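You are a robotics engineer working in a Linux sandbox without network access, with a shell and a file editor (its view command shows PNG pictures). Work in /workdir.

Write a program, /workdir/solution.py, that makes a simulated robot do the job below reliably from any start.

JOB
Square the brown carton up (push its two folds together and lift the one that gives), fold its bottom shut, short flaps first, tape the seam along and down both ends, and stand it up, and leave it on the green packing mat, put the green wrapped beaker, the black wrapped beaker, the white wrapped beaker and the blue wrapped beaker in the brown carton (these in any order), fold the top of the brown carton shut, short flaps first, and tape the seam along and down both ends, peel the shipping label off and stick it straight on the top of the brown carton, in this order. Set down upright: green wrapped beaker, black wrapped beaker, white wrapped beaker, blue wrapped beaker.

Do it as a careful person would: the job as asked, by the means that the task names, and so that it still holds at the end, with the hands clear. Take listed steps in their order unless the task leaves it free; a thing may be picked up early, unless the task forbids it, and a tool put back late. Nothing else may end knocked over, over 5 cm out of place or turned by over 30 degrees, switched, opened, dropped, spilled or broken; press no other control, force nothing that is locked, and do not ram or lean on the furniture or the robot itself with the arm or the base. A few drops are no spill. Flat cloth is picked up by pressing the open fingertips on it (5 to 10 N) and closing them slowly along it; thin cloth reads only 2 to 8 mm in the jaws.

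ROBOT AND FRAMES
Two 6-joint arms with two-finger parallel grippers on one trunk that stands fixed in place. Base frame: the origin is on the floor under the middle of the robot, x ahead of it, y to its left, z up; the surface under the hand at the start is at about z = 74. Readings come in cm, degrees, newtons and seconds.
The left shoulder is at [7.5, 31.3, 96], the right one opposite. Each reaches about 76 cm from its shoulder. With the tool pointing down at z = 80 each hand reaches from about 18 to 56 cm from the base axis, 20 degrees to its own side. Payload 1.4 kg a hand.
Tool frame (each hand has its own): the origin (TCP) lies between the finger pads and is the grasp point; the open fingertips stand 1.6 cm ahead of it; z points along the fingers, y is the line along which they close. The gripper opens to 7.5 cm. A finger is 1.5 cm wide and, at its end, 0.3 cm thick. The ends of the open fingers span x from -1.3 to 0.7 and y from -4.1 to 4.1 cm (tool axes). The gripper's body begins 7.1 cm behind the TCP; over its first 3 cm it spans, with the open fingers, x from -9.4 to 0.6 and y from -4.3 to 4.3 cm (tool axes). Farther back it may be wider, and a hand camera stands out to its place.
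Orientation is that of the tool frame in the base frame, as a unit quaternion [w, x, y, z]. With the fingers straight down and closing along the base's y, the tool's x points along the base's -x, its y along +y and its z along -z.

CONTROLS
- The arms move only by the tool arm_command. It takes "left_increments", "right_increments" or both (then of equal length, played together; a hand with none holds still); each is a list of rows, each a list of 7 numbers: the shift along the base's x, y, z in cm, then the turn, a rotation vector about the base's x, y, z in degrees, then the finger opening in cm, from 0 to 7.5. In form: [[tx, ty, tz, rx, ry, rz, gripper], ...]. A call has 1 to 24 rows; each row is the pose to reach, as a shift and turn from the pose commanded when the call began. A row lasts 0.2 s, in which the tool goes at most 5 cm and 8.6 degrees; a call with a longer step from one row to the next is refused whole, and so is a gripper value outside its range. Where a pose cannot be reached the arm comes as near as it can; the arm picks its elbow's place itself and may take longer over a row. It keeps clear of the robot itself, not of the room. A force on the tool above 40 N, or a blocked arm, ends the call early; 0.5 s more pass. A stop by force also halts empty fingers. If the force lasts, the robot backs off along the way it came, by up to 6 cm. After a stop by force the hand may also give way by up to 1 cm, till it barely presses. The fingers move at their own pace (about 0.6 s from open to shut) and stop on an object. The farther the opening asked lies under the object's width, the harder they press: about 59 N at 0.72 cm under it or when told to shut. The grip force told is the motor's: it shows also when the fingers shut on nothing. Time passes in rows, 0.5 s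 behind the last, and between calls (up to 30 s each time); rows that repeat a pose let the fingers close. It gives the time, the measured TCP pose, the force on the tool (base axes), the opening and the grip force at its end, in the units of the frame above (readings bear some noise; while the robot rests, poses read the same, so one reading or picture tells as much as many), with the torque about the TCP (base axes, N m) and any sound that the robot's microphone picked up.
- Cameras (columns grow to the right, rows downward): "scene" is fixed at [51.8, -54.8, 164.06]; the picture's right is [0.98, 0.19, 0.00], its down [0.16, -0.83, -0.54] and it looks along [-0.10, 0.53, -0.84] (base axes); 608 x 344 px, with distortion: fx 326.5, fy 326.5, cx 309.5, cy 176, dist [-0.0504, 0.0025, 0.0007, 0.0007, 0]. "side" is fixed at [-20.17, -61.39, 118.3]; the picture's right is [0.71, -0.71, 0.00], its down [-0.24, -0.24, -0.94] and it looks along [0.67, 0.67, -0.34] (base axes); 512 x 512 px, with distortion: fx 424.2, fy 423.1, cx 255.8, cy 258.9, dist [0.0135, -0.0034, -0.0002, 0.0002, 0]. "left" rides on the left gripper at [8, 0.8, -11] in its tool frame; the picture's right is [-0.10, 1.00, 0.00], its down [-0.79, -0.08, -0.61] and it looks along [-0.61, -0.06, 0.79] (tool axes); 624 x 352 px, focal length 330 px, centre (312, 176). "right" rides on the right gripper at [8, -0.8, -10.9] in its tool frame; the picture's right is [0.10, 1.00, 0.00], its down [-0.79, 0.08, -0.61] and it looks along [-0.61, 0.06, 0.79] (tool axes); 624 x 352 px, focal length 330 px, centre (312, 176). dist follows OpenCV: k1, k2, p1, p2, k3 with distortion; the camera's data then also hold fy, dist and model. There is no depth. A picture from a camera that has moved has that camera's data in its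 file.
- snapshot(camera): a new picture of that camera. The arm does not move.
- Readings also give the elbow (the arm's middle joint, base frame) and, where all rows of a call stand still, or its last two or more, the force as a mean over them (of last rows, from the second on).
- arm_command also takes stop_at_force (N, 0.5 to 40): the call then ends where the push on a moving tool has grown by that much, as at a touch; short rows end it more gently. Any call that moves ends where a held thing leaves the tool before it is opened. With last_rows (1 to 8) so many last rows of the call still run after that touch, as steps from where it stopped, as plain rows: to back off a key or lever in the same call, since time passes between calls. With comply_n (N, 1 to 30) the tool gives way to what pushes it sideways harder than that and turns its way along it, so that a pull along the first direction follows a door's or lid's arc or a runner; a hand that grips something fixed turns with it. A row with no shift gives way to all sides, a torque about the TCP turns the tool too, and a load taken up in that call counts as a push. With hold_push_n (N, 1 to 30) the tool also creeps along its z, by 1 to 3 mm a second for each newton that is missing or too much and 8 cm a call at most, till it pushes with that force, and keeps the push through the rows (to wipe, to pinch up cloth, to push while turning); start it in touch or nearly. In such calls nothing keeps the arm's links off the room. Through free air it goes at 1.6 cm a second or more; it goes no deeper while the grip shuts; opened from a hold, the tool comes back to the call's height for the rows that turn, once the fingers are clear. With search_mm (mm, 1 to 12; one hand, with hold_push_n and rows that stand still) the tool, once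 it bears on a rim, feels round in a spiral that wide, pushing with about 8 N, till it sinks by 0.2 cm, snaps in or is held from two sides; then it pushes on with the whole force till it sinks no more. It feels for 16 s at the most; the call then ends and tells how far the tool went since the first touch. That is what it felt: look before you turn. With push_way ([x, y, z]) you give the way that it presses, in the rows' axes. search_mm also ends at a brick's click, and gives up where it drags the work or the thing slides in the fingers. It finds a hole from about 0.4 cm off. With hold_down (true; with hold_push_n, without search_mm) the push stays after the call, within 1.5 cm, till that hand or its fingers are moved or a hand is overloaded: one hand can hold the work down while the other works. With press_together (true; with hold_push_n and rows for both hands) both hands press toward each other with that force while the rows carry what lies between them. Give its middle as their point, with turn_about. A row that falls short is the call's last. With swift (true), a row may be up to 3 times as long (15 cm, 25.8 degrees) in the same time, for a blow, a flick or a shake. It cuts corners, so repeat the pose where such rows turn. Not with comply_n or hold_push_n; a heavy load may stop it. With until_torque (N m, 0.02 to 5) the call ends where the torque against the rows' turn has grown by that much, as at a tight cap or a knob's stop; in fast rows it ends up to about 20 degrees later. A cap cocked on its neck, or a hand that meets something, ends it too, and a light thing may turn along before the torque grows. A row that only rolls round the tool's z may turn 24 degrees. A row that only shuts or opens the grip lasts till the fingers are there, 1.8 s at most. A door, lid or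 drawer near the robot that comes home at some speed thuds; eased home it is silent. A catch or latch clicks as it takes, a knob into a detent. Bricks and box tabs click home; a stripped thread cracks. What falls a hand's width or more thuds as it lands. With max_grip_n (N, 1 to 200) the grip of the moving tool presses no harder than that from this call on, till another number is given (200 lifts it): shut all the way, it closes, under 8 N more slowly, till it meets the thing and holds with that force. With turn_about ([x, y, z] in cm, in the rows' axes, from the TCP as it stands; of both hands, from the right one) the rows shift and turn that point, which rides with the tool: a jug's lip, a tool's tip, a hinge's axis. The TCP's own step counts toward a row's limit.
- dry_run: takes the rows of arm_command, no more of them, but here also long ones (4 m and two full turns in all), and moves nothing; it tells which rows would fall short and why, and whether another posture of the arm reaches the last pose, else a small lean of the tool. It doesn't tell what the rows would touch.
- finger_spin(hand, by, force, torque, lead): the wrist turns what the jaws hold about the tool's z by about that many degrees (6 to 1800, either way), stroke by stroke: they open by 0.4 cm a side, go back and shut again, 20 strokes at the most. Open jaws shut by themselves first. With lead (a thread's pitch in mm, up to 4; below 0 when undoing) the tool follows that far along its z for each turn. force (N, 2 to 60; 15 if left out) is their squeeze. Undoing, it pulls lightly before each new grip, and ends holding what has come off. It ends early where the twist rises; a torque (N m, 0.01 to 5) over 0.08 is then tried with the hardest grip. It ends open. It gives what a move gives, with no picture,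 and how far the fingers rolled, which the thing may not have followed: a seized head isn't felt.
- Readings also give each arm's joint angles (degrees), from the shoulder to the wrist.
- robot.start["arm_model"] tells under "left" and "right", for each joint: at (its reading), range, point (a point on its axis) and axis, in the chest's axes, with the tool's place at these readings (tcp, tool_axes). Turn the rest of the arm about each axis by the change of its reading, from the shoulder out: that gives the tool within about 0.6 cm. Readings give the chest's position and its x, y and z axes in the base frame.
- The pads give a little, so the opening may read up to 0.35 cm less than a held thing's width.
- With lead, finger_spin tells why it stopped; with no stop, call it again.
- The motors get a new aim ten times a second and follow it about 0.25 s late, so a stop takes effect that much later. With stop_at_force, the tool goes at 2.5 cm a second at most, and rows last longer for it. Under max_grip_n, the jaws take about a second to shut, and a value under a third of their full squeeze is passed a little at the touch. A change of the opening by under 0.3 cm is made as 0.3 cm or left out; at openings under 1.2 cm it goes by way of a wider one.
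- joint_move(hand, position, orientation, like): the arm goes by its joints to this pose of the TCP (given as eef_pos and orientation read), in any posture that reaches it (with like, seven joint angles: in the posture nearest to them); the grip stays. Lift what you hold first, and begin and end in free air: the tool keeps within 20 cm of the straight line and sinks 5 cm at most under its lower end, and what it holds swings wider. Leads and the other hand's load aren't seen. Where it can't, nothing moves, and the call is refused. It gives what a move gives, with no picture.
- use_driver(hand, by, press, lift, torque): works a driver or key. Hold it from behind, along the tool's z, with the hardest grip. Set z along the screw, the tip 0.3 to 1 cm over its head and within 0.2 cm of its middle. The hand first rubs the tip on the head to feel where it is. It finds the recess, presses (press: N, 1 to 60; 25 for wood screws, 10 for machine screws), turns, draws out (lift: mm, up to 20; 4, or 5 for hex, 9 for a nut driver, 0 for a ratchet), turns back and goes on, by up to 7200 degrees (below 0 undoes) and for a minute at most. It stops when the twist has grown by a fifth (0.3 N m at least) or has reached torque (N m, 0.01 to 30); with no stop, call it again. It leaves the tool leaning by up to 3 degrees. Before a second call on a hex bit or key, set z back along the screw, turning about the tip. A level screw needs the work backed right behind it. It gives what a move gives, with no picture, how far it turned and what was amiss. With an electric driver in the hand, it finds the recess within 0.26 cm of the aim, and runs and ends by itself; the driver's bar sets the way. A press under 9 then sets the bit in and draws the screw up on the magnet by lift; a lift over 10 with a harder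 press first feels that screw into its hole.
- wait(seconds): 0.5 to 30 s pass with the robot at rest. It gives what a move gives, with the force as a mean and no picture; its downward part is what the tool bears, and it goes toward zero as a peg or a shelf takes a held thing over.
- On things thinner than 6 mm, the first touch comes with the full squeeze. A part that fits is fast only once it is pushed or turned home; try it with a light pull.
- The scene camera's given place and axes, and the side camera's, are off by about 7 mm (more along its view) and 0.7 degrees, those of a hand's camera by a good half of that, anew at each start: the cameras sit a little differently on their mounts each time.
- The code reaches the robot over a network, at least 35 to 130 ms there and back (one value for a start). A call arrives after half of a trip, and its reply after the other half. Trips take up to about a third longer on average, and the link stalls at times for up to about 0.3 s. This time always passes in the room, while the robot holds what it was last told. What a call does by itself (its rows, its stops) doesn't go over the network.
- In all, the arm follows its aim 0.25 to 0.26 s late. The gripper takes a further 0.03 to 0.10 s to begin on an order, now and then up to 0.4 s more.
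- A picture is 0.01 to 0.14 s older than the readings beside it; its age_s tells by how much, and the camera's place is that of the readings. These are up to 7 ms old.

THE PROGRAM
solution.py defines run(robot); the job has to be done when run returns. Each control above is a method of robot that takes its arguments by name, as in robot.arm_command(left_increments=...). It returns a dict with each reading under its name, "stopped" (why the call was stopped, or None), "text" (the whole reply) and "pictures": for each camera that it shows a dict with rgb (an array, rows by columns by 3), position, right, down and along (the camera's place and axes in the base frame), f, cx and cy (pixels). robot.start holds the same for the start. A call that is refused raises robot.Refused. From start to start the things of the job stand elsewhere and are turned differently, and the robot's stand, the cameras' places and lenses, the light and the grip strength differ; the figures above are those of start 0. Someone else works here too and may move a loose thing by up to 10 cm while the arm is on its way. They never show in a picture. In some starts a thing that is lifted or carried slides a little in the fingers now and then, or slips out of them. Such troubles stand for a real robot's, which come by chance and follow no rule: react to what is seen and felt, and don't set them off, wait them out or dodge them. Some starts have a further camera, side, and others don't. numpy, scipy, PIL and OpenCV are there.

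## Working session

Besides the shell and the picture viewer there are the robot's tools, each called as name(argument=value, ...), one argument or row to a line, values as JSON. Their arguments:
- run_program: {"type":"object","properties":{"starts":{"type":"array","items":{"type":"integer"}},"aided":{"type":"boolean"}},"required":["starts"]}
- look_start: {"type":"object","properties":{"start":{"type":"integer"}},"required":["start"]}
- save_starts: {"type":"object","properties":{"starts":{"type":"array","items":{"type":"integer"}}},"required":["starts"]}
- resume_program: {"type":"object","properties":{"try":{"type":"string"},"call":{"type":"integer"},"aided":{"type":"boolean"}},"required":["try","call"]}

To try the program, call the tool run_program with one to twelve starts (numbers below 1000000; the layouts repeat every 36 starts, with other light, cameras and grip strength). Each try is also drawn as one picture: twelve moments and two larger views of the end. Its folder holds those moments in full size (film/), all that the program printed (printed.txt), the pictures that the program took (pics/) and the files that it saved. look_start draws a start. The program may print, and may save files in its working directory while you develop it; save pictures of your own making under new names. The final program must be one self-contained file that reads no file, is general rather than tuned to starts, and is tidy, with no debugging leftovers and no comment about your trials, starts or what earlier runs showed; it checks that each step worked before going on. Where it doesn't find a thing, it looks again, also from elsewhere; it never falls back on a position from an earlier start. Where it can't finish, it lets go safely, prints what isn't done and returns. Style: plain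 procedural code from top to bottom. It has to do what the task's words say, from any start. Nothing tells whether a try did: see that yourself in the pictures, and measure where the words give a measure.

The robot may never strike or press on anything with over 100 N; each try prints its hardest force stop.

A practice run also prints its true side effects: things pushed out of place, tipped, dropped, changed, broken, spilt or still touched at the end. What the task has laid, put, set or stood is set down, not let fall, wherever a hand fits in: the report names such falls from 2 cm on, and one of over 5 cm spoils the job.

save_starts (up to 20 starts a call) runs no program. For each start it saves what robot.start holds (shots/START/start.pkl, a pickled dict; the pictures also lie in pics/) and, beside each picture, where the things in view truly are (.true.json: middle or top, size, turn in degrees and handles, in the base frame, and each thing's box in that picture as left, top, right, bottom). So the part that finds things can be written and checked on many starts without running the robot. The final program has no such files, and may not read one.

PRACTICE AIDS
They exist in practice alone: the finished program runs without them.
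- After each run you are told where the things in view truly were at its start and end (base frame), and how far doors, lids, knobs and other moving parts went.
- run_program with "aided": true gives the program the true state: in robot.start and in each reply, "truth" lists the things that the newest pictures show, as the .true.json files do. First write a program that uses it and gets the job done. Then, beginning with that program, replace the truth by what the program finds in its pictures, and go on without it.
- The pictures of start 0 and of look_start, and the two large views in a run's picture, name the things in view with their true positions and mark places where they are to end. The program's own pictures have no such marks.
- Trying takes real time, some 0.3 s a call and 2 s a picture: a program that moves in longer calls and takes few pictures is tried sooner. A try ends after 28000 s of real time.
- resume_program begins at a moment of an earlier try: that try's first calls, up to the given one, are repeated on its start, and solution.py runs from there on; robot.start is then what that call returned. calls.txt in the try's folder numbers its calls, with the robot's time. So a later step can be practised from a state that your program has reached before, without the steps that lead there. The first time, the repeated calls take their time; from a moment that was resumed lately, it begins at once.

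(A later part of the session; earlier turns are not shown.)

```bash
cd /workdir && cat src/steps.py src/job.py src/find.py
```

```text
# ---------------------------------------------------------------- squaring and turning the carton

def drag_flat(middle, heading, goal):
    """Presses both hands on the flat carton and slides it toward a goal, and by up to 45 degrees toward lying straight."""
    turn = np.clip(-heading, -45, 45)

    def spot(hand, t):
        return middle + (goal - middle) * t + 0.9 * EZ + rot(EZ, turn * (t - 0.5)) @ vec(0, 9.5 * SIDE[hand], 0)

    def waypoint(hand, t, lean, up=0.0, down=0.0):
        ahead = spot(hand, t + 0.1) - spot(hand, t)
        return tip_at(spot(hand, t) + up * EZ, hand_axes(0, lean, -SIDE[hand] * 18), down * (0.3 * ahead / (np.linalg.norm(ahead) + 0.05) - EZ))

    lean = {h: best_lean(h, lambda a: [waypoint(h, t, a) for t in (0, 1)], 12, most=56) for h in SIDE}

    def both(t, *how):
        return {h: waypoint(h, t, lean[h], *how) for h in SIDE}

    swing(**both(0, 16), grips={"left": 0, "right": 0})
    together(both(0, 1.5))
    together(both(0), *[both(t, 0, 6) for t in np.linspace(0, 1, 5)], both(1), both(1, 1.5), step=1)
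    together(both(1, 16))


def heading_of(u):
    """The heading of hands that face a carton whose length runs along u, from left to right."""
    return float(np.degrees(np.arctan2(u[1], u[0]))) + 90


def fold_corner(foot, u, angle):
    """The right fold, with the left one at foot and the walls at an angle."""
    a = np.radians(angle)
    return foot + 22.5 * u + 0.35 * EZ + 15.3 * (u * np.cos(a) + EZ * np.sin(a))


def push_folds(middle, u, lean=3.0, force=24.0):
    """Pushes the folds of the flat carton together and lifts the right one. Returns where the left one is braced, or None if it did not give.

    The right fingers overhang the fold, so that they bear on the upper layer alone."""
    heading = heading_of(u)
    left, right = hand_axes(heading, 15, -22), hand_axes(heading, 15, lean)
    foot, far = middle - 20.0 * u, middle + 21.0 * u
    swing(left=tip_at(foot + 16 * EZ, left), right=tip_at(far + 16 * EZ, right), grips={"left": 0, "right": 0})
    follow(left=[tip_at(foot + EZ, left), tip_at(foot, left, -5 * EZ)], right=[tip_at(far + EZ, right), tip_at(far, right, -5 * EZ)], step=2, rest=1)
    foot, far = tip("left"), tip("right")
    far = foot + 37.3 * u + (far[2] + 0.55 - foot[2]) * EZ
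    go("right", tip_at(far + 3.5 * u + 0.3 * EZ, right), tip_at(far + 2.5 * u, right), tip_at(far, right), step=0.8)
    ramp = ((10, 0), (10, 1.5), (force, 1.5), (force, 1.5), (force, 1.5), (force, 3))
    follow(left=[tip_at(foot, left, f * u - 6 * EZ) for f, _ in ramp], right=[tip_at(far + up * EZ, right, -f * u) for f, up in ramp], step=0.5)

    def bend(*arc):
        follow(left=[tip_at(foot, hand_axes(heading, 15, -max(22, a - 62)), f * u - 5 * EZ) for a, f in arc],
               right=[tip_at(fold_corner(foot, u, a) + 0.2 * u - min(2.5, 0.6 + a / 30) * EZ, hand_axes(heading, 15, min(11, lean + (a - 10) / 4)), -f * u) for a, f in arc], step=1)

    bend((20, 18), (30, 13), (45, 9))
    span = np.linalg.norm(tip("left") - tip("right"))
    print("span %.1f" % span)  #D
    if not 32 < span < 35.6 and not FAKE:
        follow(left=[tip_at(foot, left, 6 * u - 5 * EZ), tip_at(foot, left)], right=[tip_at(far + 0.3 * EZ, right, -6 * u), tip_at(far + 0.5 * u + 0.3 * EZ, right)], step=1)
        follow(left=[moved("left", 10 * EZ)], right=[moved("right", 2 * u + 10 * EZ)])
        return None
    bend((60, 6), (75, 4), (90, 3))
    go("right", *[tip_at(fold_corner(foot, u, a) + out * u - 2 * EZ, aim("right")[1]) for a, out in ((70, 0.5), (50, 0.5), (35, 1), (30, 3))], step=1.5)
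    go("right", moved("right", 8 * EZ))
    return foot


def over_fold(foot, u, hold):
    """Takes the raised fold between the right hand's fingers and bends the walls well past square, so that they spring back to it."""
    jaws, lean = 7.0, np.radians(22)
    left, right = aim("left")[1], hand_axes(heading_of(u), 15, 22)
    across, along = -u * np.cos(lean) + EZ * np.sin(lean), -u * np.sin(lean) - EZ * np.cos(lean)

    def astride(angle):
        corner, a = fold_corner(foot, u, angle), np.radians(angle)
        if angle < 70:
            return corner + 2.3 * along + jaws / 2 * across
        return corner - jaws * np.sin(a + lean) / np.sin(a) * u - jaws / 2 * across

    go("right", tip_at(astride(30) + 4 * u + 6 * EZ, right), grip=jaws)
    go("right", tip_at(astride(30) + 3 * u, right), tip_at(astride(30), right), step=1.5)
    arc = ((31, 4, 0), (45, 5, 0), (60, 4, 0), (75, 3, 3), (91, 2, 10))
    follow(left=[tip_at(foot, left, f * u - 5 * EZ) for _, f, _ in arc], right=[tip_at(astride(a), right, -f * u - d * EZ) for a, f, d in arc], step=1)
    go("left", moved("left", -u + 4 * EZ), moved("left", -8 * u + 20 * EZ))
    go("right", *[tip_at(astride(a), right, -f * u - d * EZ) for a, f, d in ((100, 1, 10), (115, 0, 8), (135, 0, 7))], step=1)
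    pause(hold)
    go("right", *[tip_at(astride(a) + up * EZ, right) for a, up in ((125, 0), (110, 0.3), (95, 1), (90, 3), (90, 10))], step=1)


def at_end(hand, middle, heading, lean, gap=0.0, squeeze=0.0, down=0.0):
    """The waypoint with a hand's shut fingertips at the middle of its end wall."""
    inward = SIDE[hand] * rot(EZ, heading) @ -EY
    splay = 36 - min(12, max(0, -SIDE[hand] * heading / 3.5))
    return tip_at(middle - (11.35 + gap) * inward, hand_axes(heading, lean, -SIDE[hand] * splay), squeeze * inward - down * EZ)


def by_its_ends(*how):
    return {h: at_end(h, *how) for h in SIDE}


def in_reach(*pairs, room=3):
    return all(solve(h, *w[:2])[1] > room and solve(h, *w[:2])[0][2] < 158 for pair in pairs for h, w in pair.items())


def together(*pairs, **how):
    return follow(**{h: [pair[h] for pair in pairs] for h in SIDE}, **how)


def turn_over(middle, heading, before, after, goal, squeeze=6.0, most=90):
    """Takes the carton between both hands by its end walls and turns its near side to the top.

    before and after are the heights of the grip over the mat; goal is where the grip ends.
    What the wrists lack of a quarter turn, the carton makes up for by rolling over its edge."""
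    def on_edge(angle, lift=0.0):
        a = np.radians(angle)
        centre = middle + (goal - middle) * min(1.0, angle / 60)
        return vec(centre[0], centre[1], MAT_Z + before * np.cos(a) + after * np.sin(a) + lift)

    def path(first, amount):
        return [by_its_ends(on_edge(a, 1.5), heading * (1 - a / amount), first - a, 0, squeeze) for a in np.linspace(0, amount, 7)]

    first = max(lean for lean in range(40, 72, 2) if lean == 40 or in_reach(by_its_ends(middle, heading, lean), by_its_ends(middle, heading, lean, 2.5)))
    amount = max(a for a in range(66, most + 1, 2) if a == 66 or in_reach(*path(first, a)[3:]))
    last = first - amount
    print("lean", first, last)  #D
    swing(**by_its_ends(middle + 20 * EZ, heading, 40, 5), grips={"left": 0, "right": 0})
    together(by_its_ends(middle + 8 * EZ, heading, first, 4), by_its_ends(middle, heading, first, 2.5))
    together(by_its_ends(middle, heading, first), by_its_ends(middle, heading, first, 0, squeeze), step=1)
    mark("held")  #D
    together(*path(first, amount), step=1.5, turn=4)
    mark("turned")  #D
    together(by_its_ends(on_edge(amount), 0, last, 0, squeeze), by_its_ends(on_edge(90), 0, last, 0, squeeze, 1.5), step=0.6, rest=2)
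    mark("down")  #D
    together(by_its_ends(on_edge(90), 0, last), by_its_ends(on_edge(90), 0, last + 4, 2.5), step=1)
    together(by_its_ends(on_edge(90, 5), 0, last + 24, 4), by_its_ends(on_edge(90, 14), 0, 35, 5))


# ---------------------------------------------------------------- the job

WORK_HEADING = 48.0
TAPING_GRIP = gun_grip(-5.0, 20, True)


def choose_places():
    """Spots on the mat that both arms reach."""
    x, y = S["mat"][:2]
    S["place"] = {"flat": vec(np.clip(44, x - 6, x + 4), y - 4, MAT_Z),
                  "turn": vec(np.clip(43, x - 6.8, x + 5), np.clip(-9, y - 4, y + 7), MAT_Z),
                  "work": vec(np.clip(43, x - 6.5, x + 3.5), np.clip(-9, y - 4, y + 7), MAT_Z),
                  "fill": vec(np.clip(43, x - 7, x + 5), np.clip(-17 - max(0, x - 48), y - 10, y + 4), MAT_Z)}


def free_spot(candidates, others):
    """The first of these spots that lies clear of other beakers and of the label feeder, or else the clearest."""
    feeder = S["label"][0] + 2.6 * rot(EZ, S["label"][1]) @ EX
    return max(candidates, key=lambda p: min([9.0, np.hypot(*(p - feeder)[:2]) - 6] + [np.hypot(*(p - b)[:2]) for b in others]))


def carry_beaker(foot, spot):
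    hand = "left" if foot[1] > -8 else "right"
    foot = find_beaker(hand, foot)
    bring_beaker(hand, foot, spot)
    swing(**{hand: HOME})


def make_room():
    """Moves beakers that stand where the hands have to work."""
    x, y = S["mat"][:2]
    beakers = S["beakers"]
    for k in np.argsort([b[1] for b in beakers]):
        if beakers[k][1] < y + 25.5 and beakers[k][0] < S["place"]["flat"][0] + 13:
            spots = [vec(a, b, TABLE_Z) for a in np.arange(max(29, x - 13), 58, 2) for b in np.arange(y + 28, y + 54, 2) if 27 < np.hypot(a - 6, b - 30) < 55]
            spot = free_spot(sorted(spots, key=lambda p: np.linalg.norm(p - beakers[k])), beakers[:k] + beakers[k + 1:])
            carry_beaker(beakers[k], spot)
            beakers[k] = spot


def square_up():
    goal = S["place"]["flat"]
    middle, heading = find_flat()
    leans = [3.0, 0.0, 6.0, 0.0]
    for _ in range(10):
        if abs(heading) > 6 or np.linalg.norm(middle - goal) > 2:
            drag_flat(middle, heading, goal)
        else:
            u = rot(EZ, heading) @ -EY
            foot = push_folds(middle, u, leans.pop(0))
            if foot is not None:
                over_fold(foot, u, 25)
                return find_carton("lying", foot + 11.6 * u, heading)
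            if not leans:
                break
        middle, heading = find_flat()
    raise Failed("the carton did not open")


def place_carton(shape, at, goal, goal_heading, height, weight=1.3, slack=2.0):
    """Brings the carton to a place and heading, unless it is there already."""
    for _ in range(3):
        if np.hypot(*(at[0] - goal)[:2]) < slack and abs(at[1] - goal_heading) < 6:
            break
        shift_carton(at[0] + height * EZ, at[1], goal + height * EZ, goal_heading, weight)
        at = find_carton(shape, goal, goal_heading)
    return at


def quarter_turn(at, before, after, shape, offset=0.0, squeeze=6.0):
    goal = S["place"]["turn"]
    turn_over(at[0] + offset * rot(EZ, at[1]) @ EX + before * EZ, at[1], before, after, goal, squeeze)
    return find_carton(shape, goal, 0.0)


def park_gun():
    """Turns the gun on the table so that the right hand can take it with its camera over the roller."""
    grip = vec(43, S["place"]["work"][1] - 39, GUN_Z)
    axes = rot(EZ, azimuth("right", grip) + 81)
    S["gun"] = (grip - axes @ TAPING_GRIP[0], axes)
    turn_gun(S["gun home"], S["gun"])


def close_and_tape(at, height, near_done):
    gun = find_gun(S["gun"][0])
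    swing(right=HOME)
    fold_long_flaps(at[0] + height * EZ, at[1], near_done)
    save("held%d" % near_done)  #D
    take_gun(gun, TAPING_GRIP)
    go("right", holding(lifted(gun, 2), TAPING_GRIP), holding(lifted(gun, 12), TAPING_GRIP), step=1.5, rest=3)
    tape_seam(at[0] + (height + 0.17) * EZ, at[1], TAPING_GRIP)
    above = holding(lifted(S["gun"], 14), TAPING_GRIP)
    play({"right": [(reach("right", *above[:2]), above[2], 0)]})
    go("right", holding(lifted(S["gun"], 3), TAPING_GRIP))
    leave_gun(S["gun"], TAPING_GRIP)


def fill(at):
    x = max(35, S["mat"][0] - 14)
    beakers = find_beakers()
    for seat in SEATS:
        spots = [vec(x + a, at[0][1] + 21 + b, TABLE_Z) for a, b in ((0, 0), (2, -1), (-1, 2), (4, 0), (-2, -1))]
        beakers.sort(key=lambda b: np.linalg.norm(b - spots[0]))
        foot = beakers.pop(0)
        spot = free_spot(spots, beakers)
        carry_beaker(foot, spot)
        seat_beaker(find_beaker("right", spot), *at, seat)
        look("right")  #D
        swing(right=HOME)


def stage_survey():
    survey()
    choose_places()
    S["label"] = find_label()
    S["beakers"] = find_beakers()
    S["gun home"] = find_gun(vec(S["mat"][0] + 6, S["mat"][1] - 36, GUN_Z))


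def stage_square():
    make_room()
    S["at"] = square_up()


def stage_stand():
    S["at"] = quarter_turn(S["at"], 7.85, 12.6, "bottom open")
    S["gun home"] = find_gun(S["gun home"][0])
    park_gun()


def stage_bottom_flaps():
    at = place_carton("bottom open", S["at"], S["place"]["turn"], 0, 12.6, slack=3)
    fold_short_flaps(at[0] + 17.7 * EZ, at[1], (135, 135))
    at = find_carton("bottom half", *at)
    S["at"] = place_carton("bottom half", at, S["place"]["work"], WORK_HEADING, 12.6)


def stage_bottom_tape():
    close_and_tape(S["at"], 17.7, False)
    S["at"] = find_carton("bottom shut", *S["at"])


def stage_upright():
    at = place_carton("bottom shut", S["at"], S["place"]["turn"], 0, 12.6, slack=3)
    at = quarter_turn(at, 12.6, 7.85, "on its side")
    at = quarter_turn(at, 7.85, 8.3, "top open", -3, 7)
    S["at"] = place_carton("top open", at, S["place"]["fill"], 0, 7.3)


def stage_fill():
    fill(S["at"])
    S["at"] = find_carton("top open", *S["at"])


def stage_top_flaps():
    at = S["at"]
    fold_short_flaps(at[0] + 10.35 * EZ, at[1], (135, 100))
    trap_short_flap(at[0] + 10.35 * EZ, at[1])
    at = find_carton("top half", *at)
    S["at"] = place_carton("top half", at, S["place"]["work"], WORK_HEADING + 2, 7.3, 4.5)


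def stage_top_tape():
    close_and_tape(S["at"], 10.35, True)
    turn_gun(find_gun(S["gun"][0]), S["gun home"])
    S["at"] = find_carton("shut", *S["at"])


def stage_label():
    at = S["at"]
    swing(right=HOME)
    peel_label(*find_label())
    stick_label(at[0] + 10.52 * EZ, at[1])
    at = find_carton("shut", *at)
    x, y = S["mat"][:2]
    place_carton("shut", at, vec(np.clip(43, x - 5, x + 4), np.clip(-12, y - 6, y + 7), MAT_Z), 0, 6, 4.5)
    swing(left=HOME, right=HOME)


STAGES = (stage_survey, stage_square, stage_stand, stage_bottom_flaps, stage_bottom_tape, stage_upright, stage_fill, stage_top_flaps, stage_top_tape, stage_label)


def find_flat():
    views = inspect(vec(*S["mat"][:2], MAT_Z) - 4 * EY, distance=48)
    return stub("flat", views)


def find_carton(shape, near, heading):
    views = inspect(vec(near[0], near[1], 82))
    return stub(shape, views, near, heading)


def find_beakers():
    views = sum((inspect(vec(S["mat"][0] + a, S["mat"][1] + b, 78), ["left"], distance=46) for a, b in ((-3, 20), (-2, 40), (12, 28))), [])
    swing(left=HOME)
    return stub("beakers", views)


def find_beaker(hand, near):
    views = inspect(vec(near[0], near[1], 79), [hand], distance=32)
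    return stub("beaker", views, near)


def find_gun(near):
    views = inspect(near, ["right"])
    return stub("gun", views, near)


def find_label():
    views = inspect(vec(S["mat"][0] + 13, S["mat"][1] + 34, 81), ["left"])
    return stub("label", views)
```

```bash
cd /workdir && cat src/see.py src/calib.py src/flaps.py
```

```text
# ---------------------------------------------------------------- pictures

def as_view(camera, pic):
    """A picture with its camera; a hand camera's place follows from the joints and the calibration."""
    view = {"name": camera, "rgb": pic["rgb"], "f": vec(pic["f"], pic.get("fy", pic["f"])), "mid": vec(pic["cx"] - 0.5, pic["cy"] - 0.5),
            "dist": np.array(pic.get("dist", np.zeros(5)), float), "at": np.array(pic["position"], float),
            "axes": np.column_stack([pic["right"], pic["down"], pic["along"]])}
    view["soft"] = cv2.GaussianBlur(pic["rgb"].astype(np.float32), (0, 0), 0.8)
    if camera in SIDE:
        p, R = np.array(S["now"][camera + "_eef_pos"]), from_quat(S["now"][camera + "_orientation"])
        view["on_tool"] = (R.T @ (view["at"] - p), R.T @ view["axes"])
        view["q"] = joints(camera) + sag(camera, joints(camera))
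        view["width"] = width(camera)
        place_view(view, S["offset"][camera], S["shift"][camera], S["mount"][camera])
    elif camera in S.get("fixed", {}):
        view["at"], view["axes"] = S["fixed"][camera]
    return view


def place_view(view, offset, shift, mount):
    p, R = forward(view["name"], view["q"] + offset)[:2]
    view["tool"] = (p + shift, R)
    view["at"] = p + shift + R @ (view["on_tool"][0] + mount[:3])
    view["axes"] = R @ from_rotvec(mount[3:]) @ view["on_tool"][1]


def look(camera):
    reply = S["robot"].snapshot(camera=camera)
    return as_view(camera, reply["pictures"][camera])


def project(view, points):
    """Pixels of points; those behind the camera land far outside the picture."""
    local = (np.asarray(points, float) - view["at"]) @ view["axes"]
    xy = local[..., :2] / np.maximum(local[..., 2:], 0.01)
    if view["dist"].any():
        k1, k2, p1, p2, _ = view["dist"]
        x, y = xy[..., 0], xy[..., 1]
        r2 = np.minimum(x * x + y * y, 2.5)
        gain = 1 + k1 * r2 + k2 * r2 * r2
        xy = np.stack([x * gain + 2 * p1 * x * y + p2 * (r2 + 2 * x * x), y * gain + p1 * (r2 + 2 * y * y) + 2 * p2 * x * y], -1)
    return xy * view["f"] + view["mid"]


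def local_rays(view, pixels):
    xy = (np.asarray(pixels, float).reshape(-1, 2) - view["mid"]) / view["f"]
    if view["dist"].any() and len(xy):
        xy = cv2.undistortPoints(xy[:, None], np.eye(3), view["dist"])[:, 0]
    return np.column_stack([xy, np.ones(len(xy))])


def on_plane(view, pixels, z):
    rays = local_rays(view, pixels) @ view["axes"].T
    return view["at"] + rays * ((z - view["at"][2]) / np.minimum(rays[:, 2], -1e-3))[:, None]


def inside(view, pixels, margin=2):
    rows, cols = view["rgb"].shape[:2]
    return (pixels[..., 0] >= margin) & (pixels[..., 1] >= margin) & (pixels[..., 0] < cols - 1 - margin) & (pixels[..., 1] < rows - 1 - margin)


def sample(image, pixels):
    """Values of an image at pixels of any shape."""
    flat = np.clip(pixels.reshape(-1, 2), -10, 5000).astype(np.float32)
    count = len(flat)
    flat = np.vstack([flat, np.zeros((-count % 1024 + 1024, 2), np.float32)]).reshape(-1, 1024, 2)
    out = cv2.remap(image, flat[..., 0], flat[..., 1], cv2.INTER_LINEAR, borderMode=cv2.BORDER_REPLICATE)
    return out.reshape(-1, *image.shape[2:])[:count].reshape(*pixels.shape[:-1], *image.shape[2:])


def gripper_mask(view):
    """The part of a hand camera's picture that its own gripper covers."""
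    if "mask" not in view:
        mask = np.zeros(view["rgb"].shape[:2], np.uint8)
        if view["name"] in SIDE:
            p, R = view["tool"]
            half = view["width"] / 2
            parts = [[(x, s * (half + y), z) for x, y, z in FINGER] for s in (-1, 1)]
            parts.append([(x, y, -6.3) for x in (-9.5, 1.2) for y in (-6.5, 6.5)] + [(1.2, y, -7.5) for y in (-6.5, 6.5)])
            for part in parts:
                hull = cv2.convexHull(np.clip(project(view, p + np.array(part) @ R.T), -2000, 2000).astype(np.int32))
                cv2.fillConvexPoly(mask, hull, 1)
            mask = cv2.dilate(mask, np.ones((7, 7), np.uint8))
        view["mask"] = mask
    return view["mask"]


def view_pose(camera_at, target, camera_side):
    """A tool pose that puts the hand camera at a place, with the target in the clear part of its picture."""
    R = frame(np.asarray(target, float) - camera_at, camera_side) @ rot(EY, 26)
    return np.asarray(camera_at, float) - R @ vec(8, 0, -11), R


def azimuth(hand, point):
    return float(np.degrees(np.arctan2(point[1] - 30 * SIDE[hand], point[0] - 6)))


def vantage(hand, target, swerve=0.0, distance=42.0):
    """A pose from which a hand camera looks down at a target, with the hand above all that stands on the table."""
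    def at_slope(slope):
        way = rot(EZ, azimuth(hand, target) + swerve) @ rot(EY, slope) @ EX
        return view_pose(target - max(distance, (106 - target[2]) / -way[2]) * way, target, way * vec(-1, -1, 0))
    return at_slope(best_lean(hand, lambda slope: [at_slope(slope)], 56, 32, 80))


def inspect(target, hands=SIDE, swerve=0.0, distance=42.0):
    """Pictures of a place from one hand after the other."""
    views = []
    for hand in hands:
        swing(**{**{h: HOME for h in hands}, hand: vantage(hand, target, swerve, distance)}, grips={hand: 0})
        views.append(look(hand))
    return views


# ---------------------------------------------------------------- finding the mat, and calibrating arms and cameras on it

def mat_green(view):
    r, g, b = np.moveaxis(view["soft"], -1, 0)
    mask = ((g - r) / (g + r + 20) > 0.10) & (g > 0.95 * b)
    return cv2.morphologyEx(mask.astype(np.uint8), cv2.MORPH_OPEN, np.ones((3, 3), np.uint8))


def green_rim(view):
    """Rays to points where green meets wood or card, with the direction in the picture that leads off the green."""
    points, normals = [np.zeros((0, 2))], [np.zeros((0, 2))]
    for contour in cv2.findContours(mat_green(view), cv2.RETR_LIST, cv2.CHAIN_APPROX_NONE)[0]:
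        c = contour[:, 0].astype(float)
        along = np.roll(c, -5, 0) - np.roll(c, 5, 0)
        length = np.linalg.norm(along, axis=1)
        keep = (length > 9.5) & inside(view, c, 6) & (np.arange(len(c)) % 4 == 0) & (len(c) > 40)
        points.append(c[keep])
        normals.append(along[keep, ::-1] * vec(-1, 1) / length[keep, None])
    points, normals = np.vstack(points), np.vstack(normals)
    steps = np.arange(-5, 5.01, 0.5)
    profile = sample(view["soft"], points[:, None] + normals[:, None] * steps[None, :, None])
    near, far = profile[:, :3].mean(1), profile[:, -3:].mean(1)
    keep = (far[:, 0] > near[:, 0] + 35) & (far[:, 0] > far[:, 1])
    slope = np.diff(profile[..., 0], axis=1)
    k, i = slope.argmax(1).clip(2, len(steps) - 4), np.arange(len(points))
    a, b, c = slope[i, k - 2], slope[i, k], slope[i, k + 2]
    at = steps[k] + 0.25 + np.clip(0.5 * (a - c) / (a - 2 * b + c - 1e-6), -1, 1)
    return local_rays(view, (points + normals * at[:, None])[keep]), normals[keep]


def mat_corners(mat):
    return vec(mat[0], mat[1], MAT_Z) + (vec((-1, -1, 0), (1, -1, 0), (1, 1, 0), (-1, 1, 0)) * MAT_HALF) @ rot(EZ, mat[2]).T


def mat_lines(view, mat):
    corners = mat_corners(mat) - view["at"]
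    lines = np.cross(corners, np.roll(corners, -1, 0)) @ view["axes"]
    return lines / np.linalg.norm(lines[:, :2], axis=1, keepdims=True)


def match_rim(view, mat, reach):
    """The points of the green's rim that lie within so many pixels of an edge of the mat, and that edge."""
    if "rim" not in view:
        view["rim"] = green_rim(view)
    rays, normals = view["rim"]
    lines, corners = mat_lines(view, mat), mat_corners(mat)
    cost = np.abs(rays @ lines.T) * view["f"][0] + 1e3 * (normals @ lines[:, :2].T < np.cos(np.radians(9 if reach < 8 else 15)))
    world = rays @ view["axes"].T
    ground = view["at"] + world * ((MAT_Z - view["at"][2]) / np.minimum(world[:, 2], -1e-3))[:, None]
    for k in range(4):
        edge = corners[(k + 1) % 4] - corners[k]
        t = (ground - corners[k]) @ unit(edge)
        cost[:, k] += 1e3 * ((t < -reach / 4) | (t > np.linalg.norm(edge) + reach / 4))
    keep = cost.min(1) < reach
    return rays[keep], cost.argmin(1)[keep]


def rough_mat(views):
    """The place of the mat that covers the most green and the least bare rim, from any pictures."""
    xs, ys = np.arange(10, 90, 0.5), np.arange(-70, 50, 0.5)
    grid = np.stack([*np.meshgrid(xs, ys, indexing="ij"), np.full((len(xs), len(ys)), MAT_Z)], -1)
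    green = np.zeros(grid.shape[:2], np.float32)
    for view in views:
        pixels = project(view, grid)
        green += sample(mat_green(view).astype(np.float32), pixels) * inside(view, pixels) * (0.3 if view["name"] in SIDE else 1.0)
    size = np.array([4 * MAT_HALF[1], 4 * MAT_HALF[0]], int)
    score = sum(cv2.boxFilter(green, -1, tuple(int(v) for v in size + grow), normalize=False, borderType=cv2.BORDER_CONSTANT) for grow in (-2, 1, 4))
    if score.max() < 300:
        return None
    i, j = np.nonzero(score >= 0.995 * score.max())
    return vec(xs[i].mean(), ys[j].mean(), 0)


def finger_tips(views):
    """Pixels of the two open fingertips, which stand still while the background changes."""
    bright = np.percentile([v["rgb"].max(2) for v in views], 75, axis=0).astype(np.float32)
    fine = cv2.resize(bright, None, fx=4, fy=4, interpolation=cv2.INTER_CUBIC)
    tips = []
    for left in (175, 355):
        window = fine[4 * 85:4 * 200, 4 * left:4 * (left + 100)]
        level = (np.percentile(window, 5) + np.percentile(window[:120], 50)) / 2
        labels = cv2.connectedComponents((window < level).astype(np.uint8))[1]
        if not labels[-1].any():
            return None
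        rows, cols = np.nonzero(labels == np.bincount(labels[-1][labels[-1] > 0]).argmax())
        tips.append(((cols[rows < rows.min() + 12].mean() + 0.5) / 4 + left - 0.5, rows.min() / 4 + 84.5))
    return np.array(tips)


def calibrate(views, mat):
    """Fits the joints' zeros, the cameras' mounts and the mat's place to the mat's edges in all pictures."""
    fixed = [v for v in views if v["name"] not in SIDE][:1]
    given = [(np.array(S["robot"].start["pictures"][v["name"]]["position"], float), np.column_stack([S["robot"].start["pictures"][v["name"]][k] for k in ("right", "down", "along")])) for v in fixed]
    moving = {h: [v for v in views if v["name"] == h] for h in SIDE}
    tips = {h: finger_tips([v for v in moving[h] if v["width"] > 7.4]) for h in SIDE}
    spread = np.concatenate([[0.7, 1, 1, 4, 1.5, 1.5, 1.5, 0.8, 0.6, 0.35, 0.35, 0.35, 0.35, 0.35, 0.35]] * 2 + [[0.5, 0.5, 0.7, 0.45, 0.45, 0.45, 10, 10, 0.5]])
    start = np.zeros(39)
    start[36:38] = mat[:2]

    def place(x):
        for k, h in enumerate(SIDE):
            for v in moving[h]:
                place_view(v, x[15 * k:15 * k + 6], x[15 * k + 6:15 * k + 9], x[15 * k + 9:15 * k + 15])
        for v, (at, axes) in zip(fixed, given):
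            v["at"], v["axes"] = at + x[30:33], from_rotvec(x[33:36]) @ axes

    used = moving["left"] + moving["right"] + fixed
    x = start.copy()
    for reach in (70, 45, 28, 16, 9, 5, 3):
        place(x)
        matches = [match_rim(v, x[36:], reach) for v in used]

        def misfit(y):
            place(y)
            out = [(mat_lines(v, y[36:])[k] * rays).sum(1) * v["f"][0] / 3 for v, (rays, k) in zip(used, matches)]
            for h in SIDE:
                if tips[h] is not None:
                    v = moving[h][0]
                    seen = project(v, v["tool"][0] + vec((0.57, -3.95, 1.6), (0.57, 3.95, 1.6)) @ v["tool"][1].T)
                    out += [(seen - tips[h]).ravel() / 3] * 6
            return np.concatenate(out + [(y - start) / spread / 3] * 3)

        fit = least_squares(misfit, x, loss="soft_l1", f_scale=reach / 12, max_nfev=5)
        x = fit.x
    place(x)
    for k, h in enumerate(SIDE):
        S["offset"][h], S["shift"][h], S["mount"][h] = x[15 * k:15 * k + 6], x[15 * k + 6:15 * k + 9], x[15 * k + 9:15 * k + 15]
    S["fixed"] = {v["name"]: (v["at"], v["axes"]) for v in fixed}
    S["mat"] = x[36:]
    return {h: sum(len(m[1]) for v, m in zip(used, matches) if v["name"] == h) for h in SIDE}, np.median(np.abs(fit.fun[:-117])) * 3


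def survey_poses(hand, mat, count):
    """Poses from which the hand camera sees the mat's rim, as unlike each other in the joints as can be."""
    s, middle, dice = SIDE[hand], vec(mat[0], mat[1], MAT_Z), np.random.default_rng(0)
    found = []
    for _ in range(1500):
        target = middle + vec(dice.uniform(-12, 12), dice.uniform(-18, 18), 0)
        at = vec(dice.uniform(20, 52), mat[1] + s * dice.uniform(-8, 42), dice.uniform(100, 124))
        way = unit(target - at)
        p, R = view_pose(at, target, rot(way, dice.uniform(0, 360)) @ np.cross(way, EX))
        q, room = inverse(hand, p, R)
        if way[2] < -0.62 and room > 10 and p[2] > 94 and 25 < p[0] < mat[0] + 8 and R[2, 2] < -0.45 and q[2] < 135:
            found.append(q)
    scale = vec(1.5, 1.5, 1, 1, 1.2, 0.6)
    chosen = [S["goal"][hand]]
    for _ in range(count):
        chosen.append(max(found, key=lambda q: min(np.linalg.norm((q - c) * scale) for c in chosen)))
    order, left = chosen[:1], chosen[1:]
    while left:
        order.append(left.pop(int(np.argmin([np.abs(q - order[-1]).max() for q in left]))))
    return order[1:]


def survey():
    """Looks at the table from all sides and calibrates on the mat. Returns the pictures."""
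    views = [as_view(name, pic) for name, pic in S["robot"].start["pictures"].items()]
    swing(left=HOME, right=HOME)
    swing(left=ASIDE, right=ASIDE)
    scene = look("scene")
    swing(left=HOME, right=HOME)
    mat = rough_mat([scene] + [v for v in views if v["name"] != "scene"])
    if mat is None:
        raise Failed("the mat is not to be seen")
    views = [scene]
    for hand in SIDE:
        for q in survey_poses(hand, mat, 12):
            swing(**{hand: q})
            views.append(look(hand))
        swing(**{hand: HOME})
    points, misfit = calibrate(views, mat)
    print("calibrated", points, round(float(misfit), 2), mat, S["mat"])  #D
    return views


# ---------------------------------------------------------------- moving the carton and folding its flaps

def shift_carton(middle, heading, goal, goal_heading, weight=1.3):
    """Takes the carton between both hands by its end walls and sets it down at another place and heading."""
    lean = {h: [best_lean(h, lambda a: [at_end(h, c, turn, a, gap) for gap in (0, 2.5)], 15, most=56) for c, turn in ((middle, heading), (goal, goal_heading))] for h in SIDE}
    squeeze = 5.7 + weight / 4

    def both(t, up=0.0, *how):
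        return {h: at_end(h, middle + (goal - middle) * t + up * EZ, heading + (goal_heading - heading) * t, np.interp(t, (0, 1), lean[h]), *how) for h in SIDE}

    swing(**both(0, 14, 5), grips={"left": 0, "right": 0})
    together(both(0, 5, 4), both(0, 0, 2.5))
    together(both(0), both(0, 0, 0, squeeze), *[both(t, 0.8, 0, squeeze, -weight / 2) for t in np.linspace(0, 1, 5)], both(1, 0, 0, squeeze, 1), both(1), both(1, 0, 2.5), step=1, turn=3)
    together(both(1, 5, 4), both(1, 14, 5))


def flap_pair(top, heading, long):
    """Two opposite flaps, one for each hand, with the roll and the leans (flap up, flap level) that suit each arm."""
    pair = {"top": top - (0 if long else 0.4) * EZ, "heading": heading - 90 * long, "half": 7.67 if long else 11.17, "force": 6.8 if long else 3.8}
    for h in SIDE:
        suit_leans(pair, h, 0, *((4, -20) if long else (18, 18)))
    return pair


def suit_leans(pair, hand, roll, wanted, least):
    pair[hand] = (roll, *[best_lean(hand, lambda a: [pushing({**pair, hand: (roll, a, a)}, hand, angle, 6.5)], wanted, least) for angle in (0, 90)])
    print(hand, pair[hand], [round(spare(hand, pushing(pair, hand, a))) for a in (0, 45, 90)])  #D


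def on_flap(pair, hand, angle, radius):
    """A point on the outside of a hand's flap, and the way into the flap."""
    out, a = SIDE[hand] * rot(EZ, pair["heading"]) @ EY, np.radians(angle)
    normal = out * np.cos(a) + EZ * np.sin(a)
    return pair["top"] + pair["half"] * out + radius * (EZ * np.cos(a) - out * np.sin(a)) + 0.2 * normal, -normal


def pushing(pair, hand, angle, radius=5.7, force=0.0, gap=0.0):
    """The waypoint with a hand's shut fingertips on its flap; below radius 0 they are on the wall."""
    p, into = on_flap(pair, hand, angle, radius)
    axes = hand_axes(pair["heading"], np.interp(angle, (0, 90), pair[hand][1:]), -SIDE[hand] * (38 - angle / 7)) @ rot(EZ, pair[hand][0])
    return tip_at(p - gap * into, axes, force * into)


def on_both(pair, left, right, gap=0.0, up=0.0):
    return {h: (w[0] + up * EZ, *w[1:]) for h, w in (("left", pushing(pair, "left", *left, gap=gap)), ("right", pushing(pair, "right", *right, gap=gap)))}


def bracing(pair, hand, angle, radius):
    """The waypoint, for any level push on the carton, of a hand that takes it up low on its flap or on the wall."""
    def waypoint(level):
        giving = angle + level * (radius > 0)
        return pushing(pair, hand, giving, radius, level / np.cos(np.radians(giving)))
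    return waypoint


def fold_flap(pair, hand, first, last, brace):
    """Folds one flap from an angle to another, while the other hand braces the carton.

    The arms are softer than the crease, so it goes in short steps, each with the force that the last one showed to be needed."""
    other = "left" if hand == "right" else "right"
    hinge, inward = on_flap(pair, hand, 0, 0)

    def both(angle, force):
        return {hand: pushing(pair, hand, angle, 5.7, force), other: brace(force * max(0, np.cos(np.radians(angle))))}

    def leaning(point):
        return np.degrees(np.arctan2((point - hinge) @ inward, (point - hinge)[2]))

    angle, force = first + 12.0, pair["force"]
    together(both(first, 0), both(first + 6, force / 2), step=0.8)
    for _ in range(16):
        waypoints = both(angle, force)
        together(waypoints, step=0.8)
        push = waypoints[hand][2][:3]
        give = 0.03 * push + ((pose(other)[0] - aim(other)[0]) @ inward + 0.04 * push @ inward) * inward
        ahead = leaning(tip(hand) - give) - leaning(aim(hand)[0] + aim(hand)[1] @ TIP)
        mark("a%d f%.1f s%.1f" % (angle, force, angle + ahead))  #D
        if angle + ahead > min(last - 8, 72) or FAKE:
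            break
        force = np.clip(force - 0.09 * np.clip(ahead, -10, 15) + (0.2 if angle < 25 else -0.2), 2.5, pair["force"] + 3.5)
        angle = np.clip(angle + ahead + 9, 12, last)
    if last > 80:
        together(both(82, force + 1), both(90, force + 1), step=0.8)
        mark("end")  #D


def fold_short_flaps(top, heading, ends):
    """Breaks each short flap over by itself, then bends both in well past level and holds them till the creases have set."""
    pair = flap_pair(top, heading, False)
    swing(**on_both(pair, (0,), (0,), 2.5, 5.5), grips={"left": 0, "right": 0})
    together(on_both(pair, (0, 2.5), (0,), 2.5))
    fold_flap(pair, "right", 0, 58, bracing(pair, "left", 0, 2.5))
    together(on_both(pair, (0, 2.5), (28,)), on_both(pair, (0,), (26, 2.5), 0.5), step=1.2)
    fold_flap(pair, "left", 0, 58, bracing(pair, "right", 27, 2.5))
    together(on_both(pair, (28,), (27, 2.5)), on_both(pair, (26,), (26,), 0.3),
             *[on_both(pair, (min(a, ends[0]), 5.7, 4), (min(a, ends[1]), 5.7, 4)) for a in range(45, 150, 15)], step=1)
    mark("both")  #D
    pause(30)
    rising = [on_both(pair, (a,), (a,)) for a in range(135, 55, -15)] + [on_both(pair, (60,), (60,), 0, 9)]
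    follow(**{h: [both[h] for both in rising] for h, end in zip(SIDE, ends) if end > 120}, step=1.5)
    mark("free")  #D


def trap_short_flap(top, heading):
    """Keeps the right short flap down on the beakers while the left hand folds the near long flap over it."""
    short, ahead = flap_pair(top, heading, False), rot(EZ, heading) @ EX

    def holding_down(force, level=0.0):
        return tip_at(on_flap(short, "right", 104, 4.2)[0] + 2.2 * ahead, hand_axes(heading, 22, 48), -force * EZ - level / 2 * ahead)

    pair = {"top": top + 2 * rot(EZ, heading) @ EY, "heading": heading + 90, "half": 7.67, "force": 6.8}
    suit_leans(pair, "left", 180, -40, -68)
    go("right", holding_down(3.5), holding_down(12), step=0.8, turn=4)
    mark("down")  #D
    swing(left=on_raised(pushing(pair, "left", 0, gap=2.5), 7))
    go("left", pushing(pair, "left", 0, gap=2.5))
    fold_flap(pair, "left", 0, 56, lambda level: holding_down(12, level))
    away = (holding_down(0)[0] + rot(EZ, heading) @ vec(0, -9, 9), holding_down(0)[1])
    go("right", holding_down(0), on_raised(holding_down(0), 2), away, step=1.5)
    mark("away")  #D
    go("left", *[pushing(pair, "left", a, force=f) for a, f in ((64, 5.6), (74, 5.8), (83, 6.5), (90, 7))], step=0.8)
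    mark("level")  #D
    pause(5)
    go("left", pushing(pair, "left", 70), pushing(pair, "left", 45), on_raised(pushing(pair, "left", 30, gap=1), 9), step=1.5)
    mark("free")  #D


def on_raised(waypoint, by):
    return waypoint[0] + by * EZ, waypoint[1]


def straddling(top, heading, angle, gap=0.0, force=0.0, along=4.0, lean=35):
    """The waypoint for the left hand with a fingertip on each long flap."""
    a = np.radians(angle)
    half = min(3.6, 7.67 - 5.3 * np.sin(a))
    p = top + along * rot(EZ, heading) @ EY + ((7.67 - half) / np.tan(a) + 0.2 / np.sin(a) + gap) * EZ
    return tip_at(p, hand_axes(heading - 90, lean), -force * (EZ + 0.25 * rot(EZ, heading) @ EY), vec(0.7, 0, 1.6), 2 * half)


def fold_long_flaps(top, heading, near_done):
    """Folds each long flap down once, then takes both under the left hand's open fingers."""
    pair = flap_pair(top, heading, True)
    swing(**on_both(pair, (0,), (0,), 2.5, 5.5), grips={"left": 0, "right": 0})
    if near_done:
        together(on_both(pair, (0,), (0, -1.2), 2.5))
    else:
        together(on_both(pair, (0, 2.5), (0,), 2.5))
        fold_flap(pair, "right", 0, 90, bracing(pair, "left", 0, 2.5))
        pause(5)
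        together(on_both(pair, (0, 2.5), (70,)), on_both(pair, (0, 4), (45,)), on_both(pair, (0,), (20, 4), 0.5), on_both(pair, (0,), (0, -1.2), 1), step=1.5)
    fold_flap(pair, "left", 0, 90, bracing(pair, "right", 0, -1.2))
    pause(5)
    together(on_both(pair, (70,), (0, -1.2)), on_both(pair, (45,), (0, -1.2), 0.5), on_both(pair, (45,), (0, 2), 3, 2), step=1.5)
    mark("free")  #D
    follow(left=[straddling(top, heading, 48, 4, along=2)], right=[moved("right", vec(-2, -8, 8))])
    mark("above")  #D
    go("left", *[straddling(top, heading, a, 0, f, min(4, a / 20 - 0.5)) for a, f in ((50, 0), (60, 4), (75, 8), (90, 15))], step=0.8)
    mark("held")  #D
```

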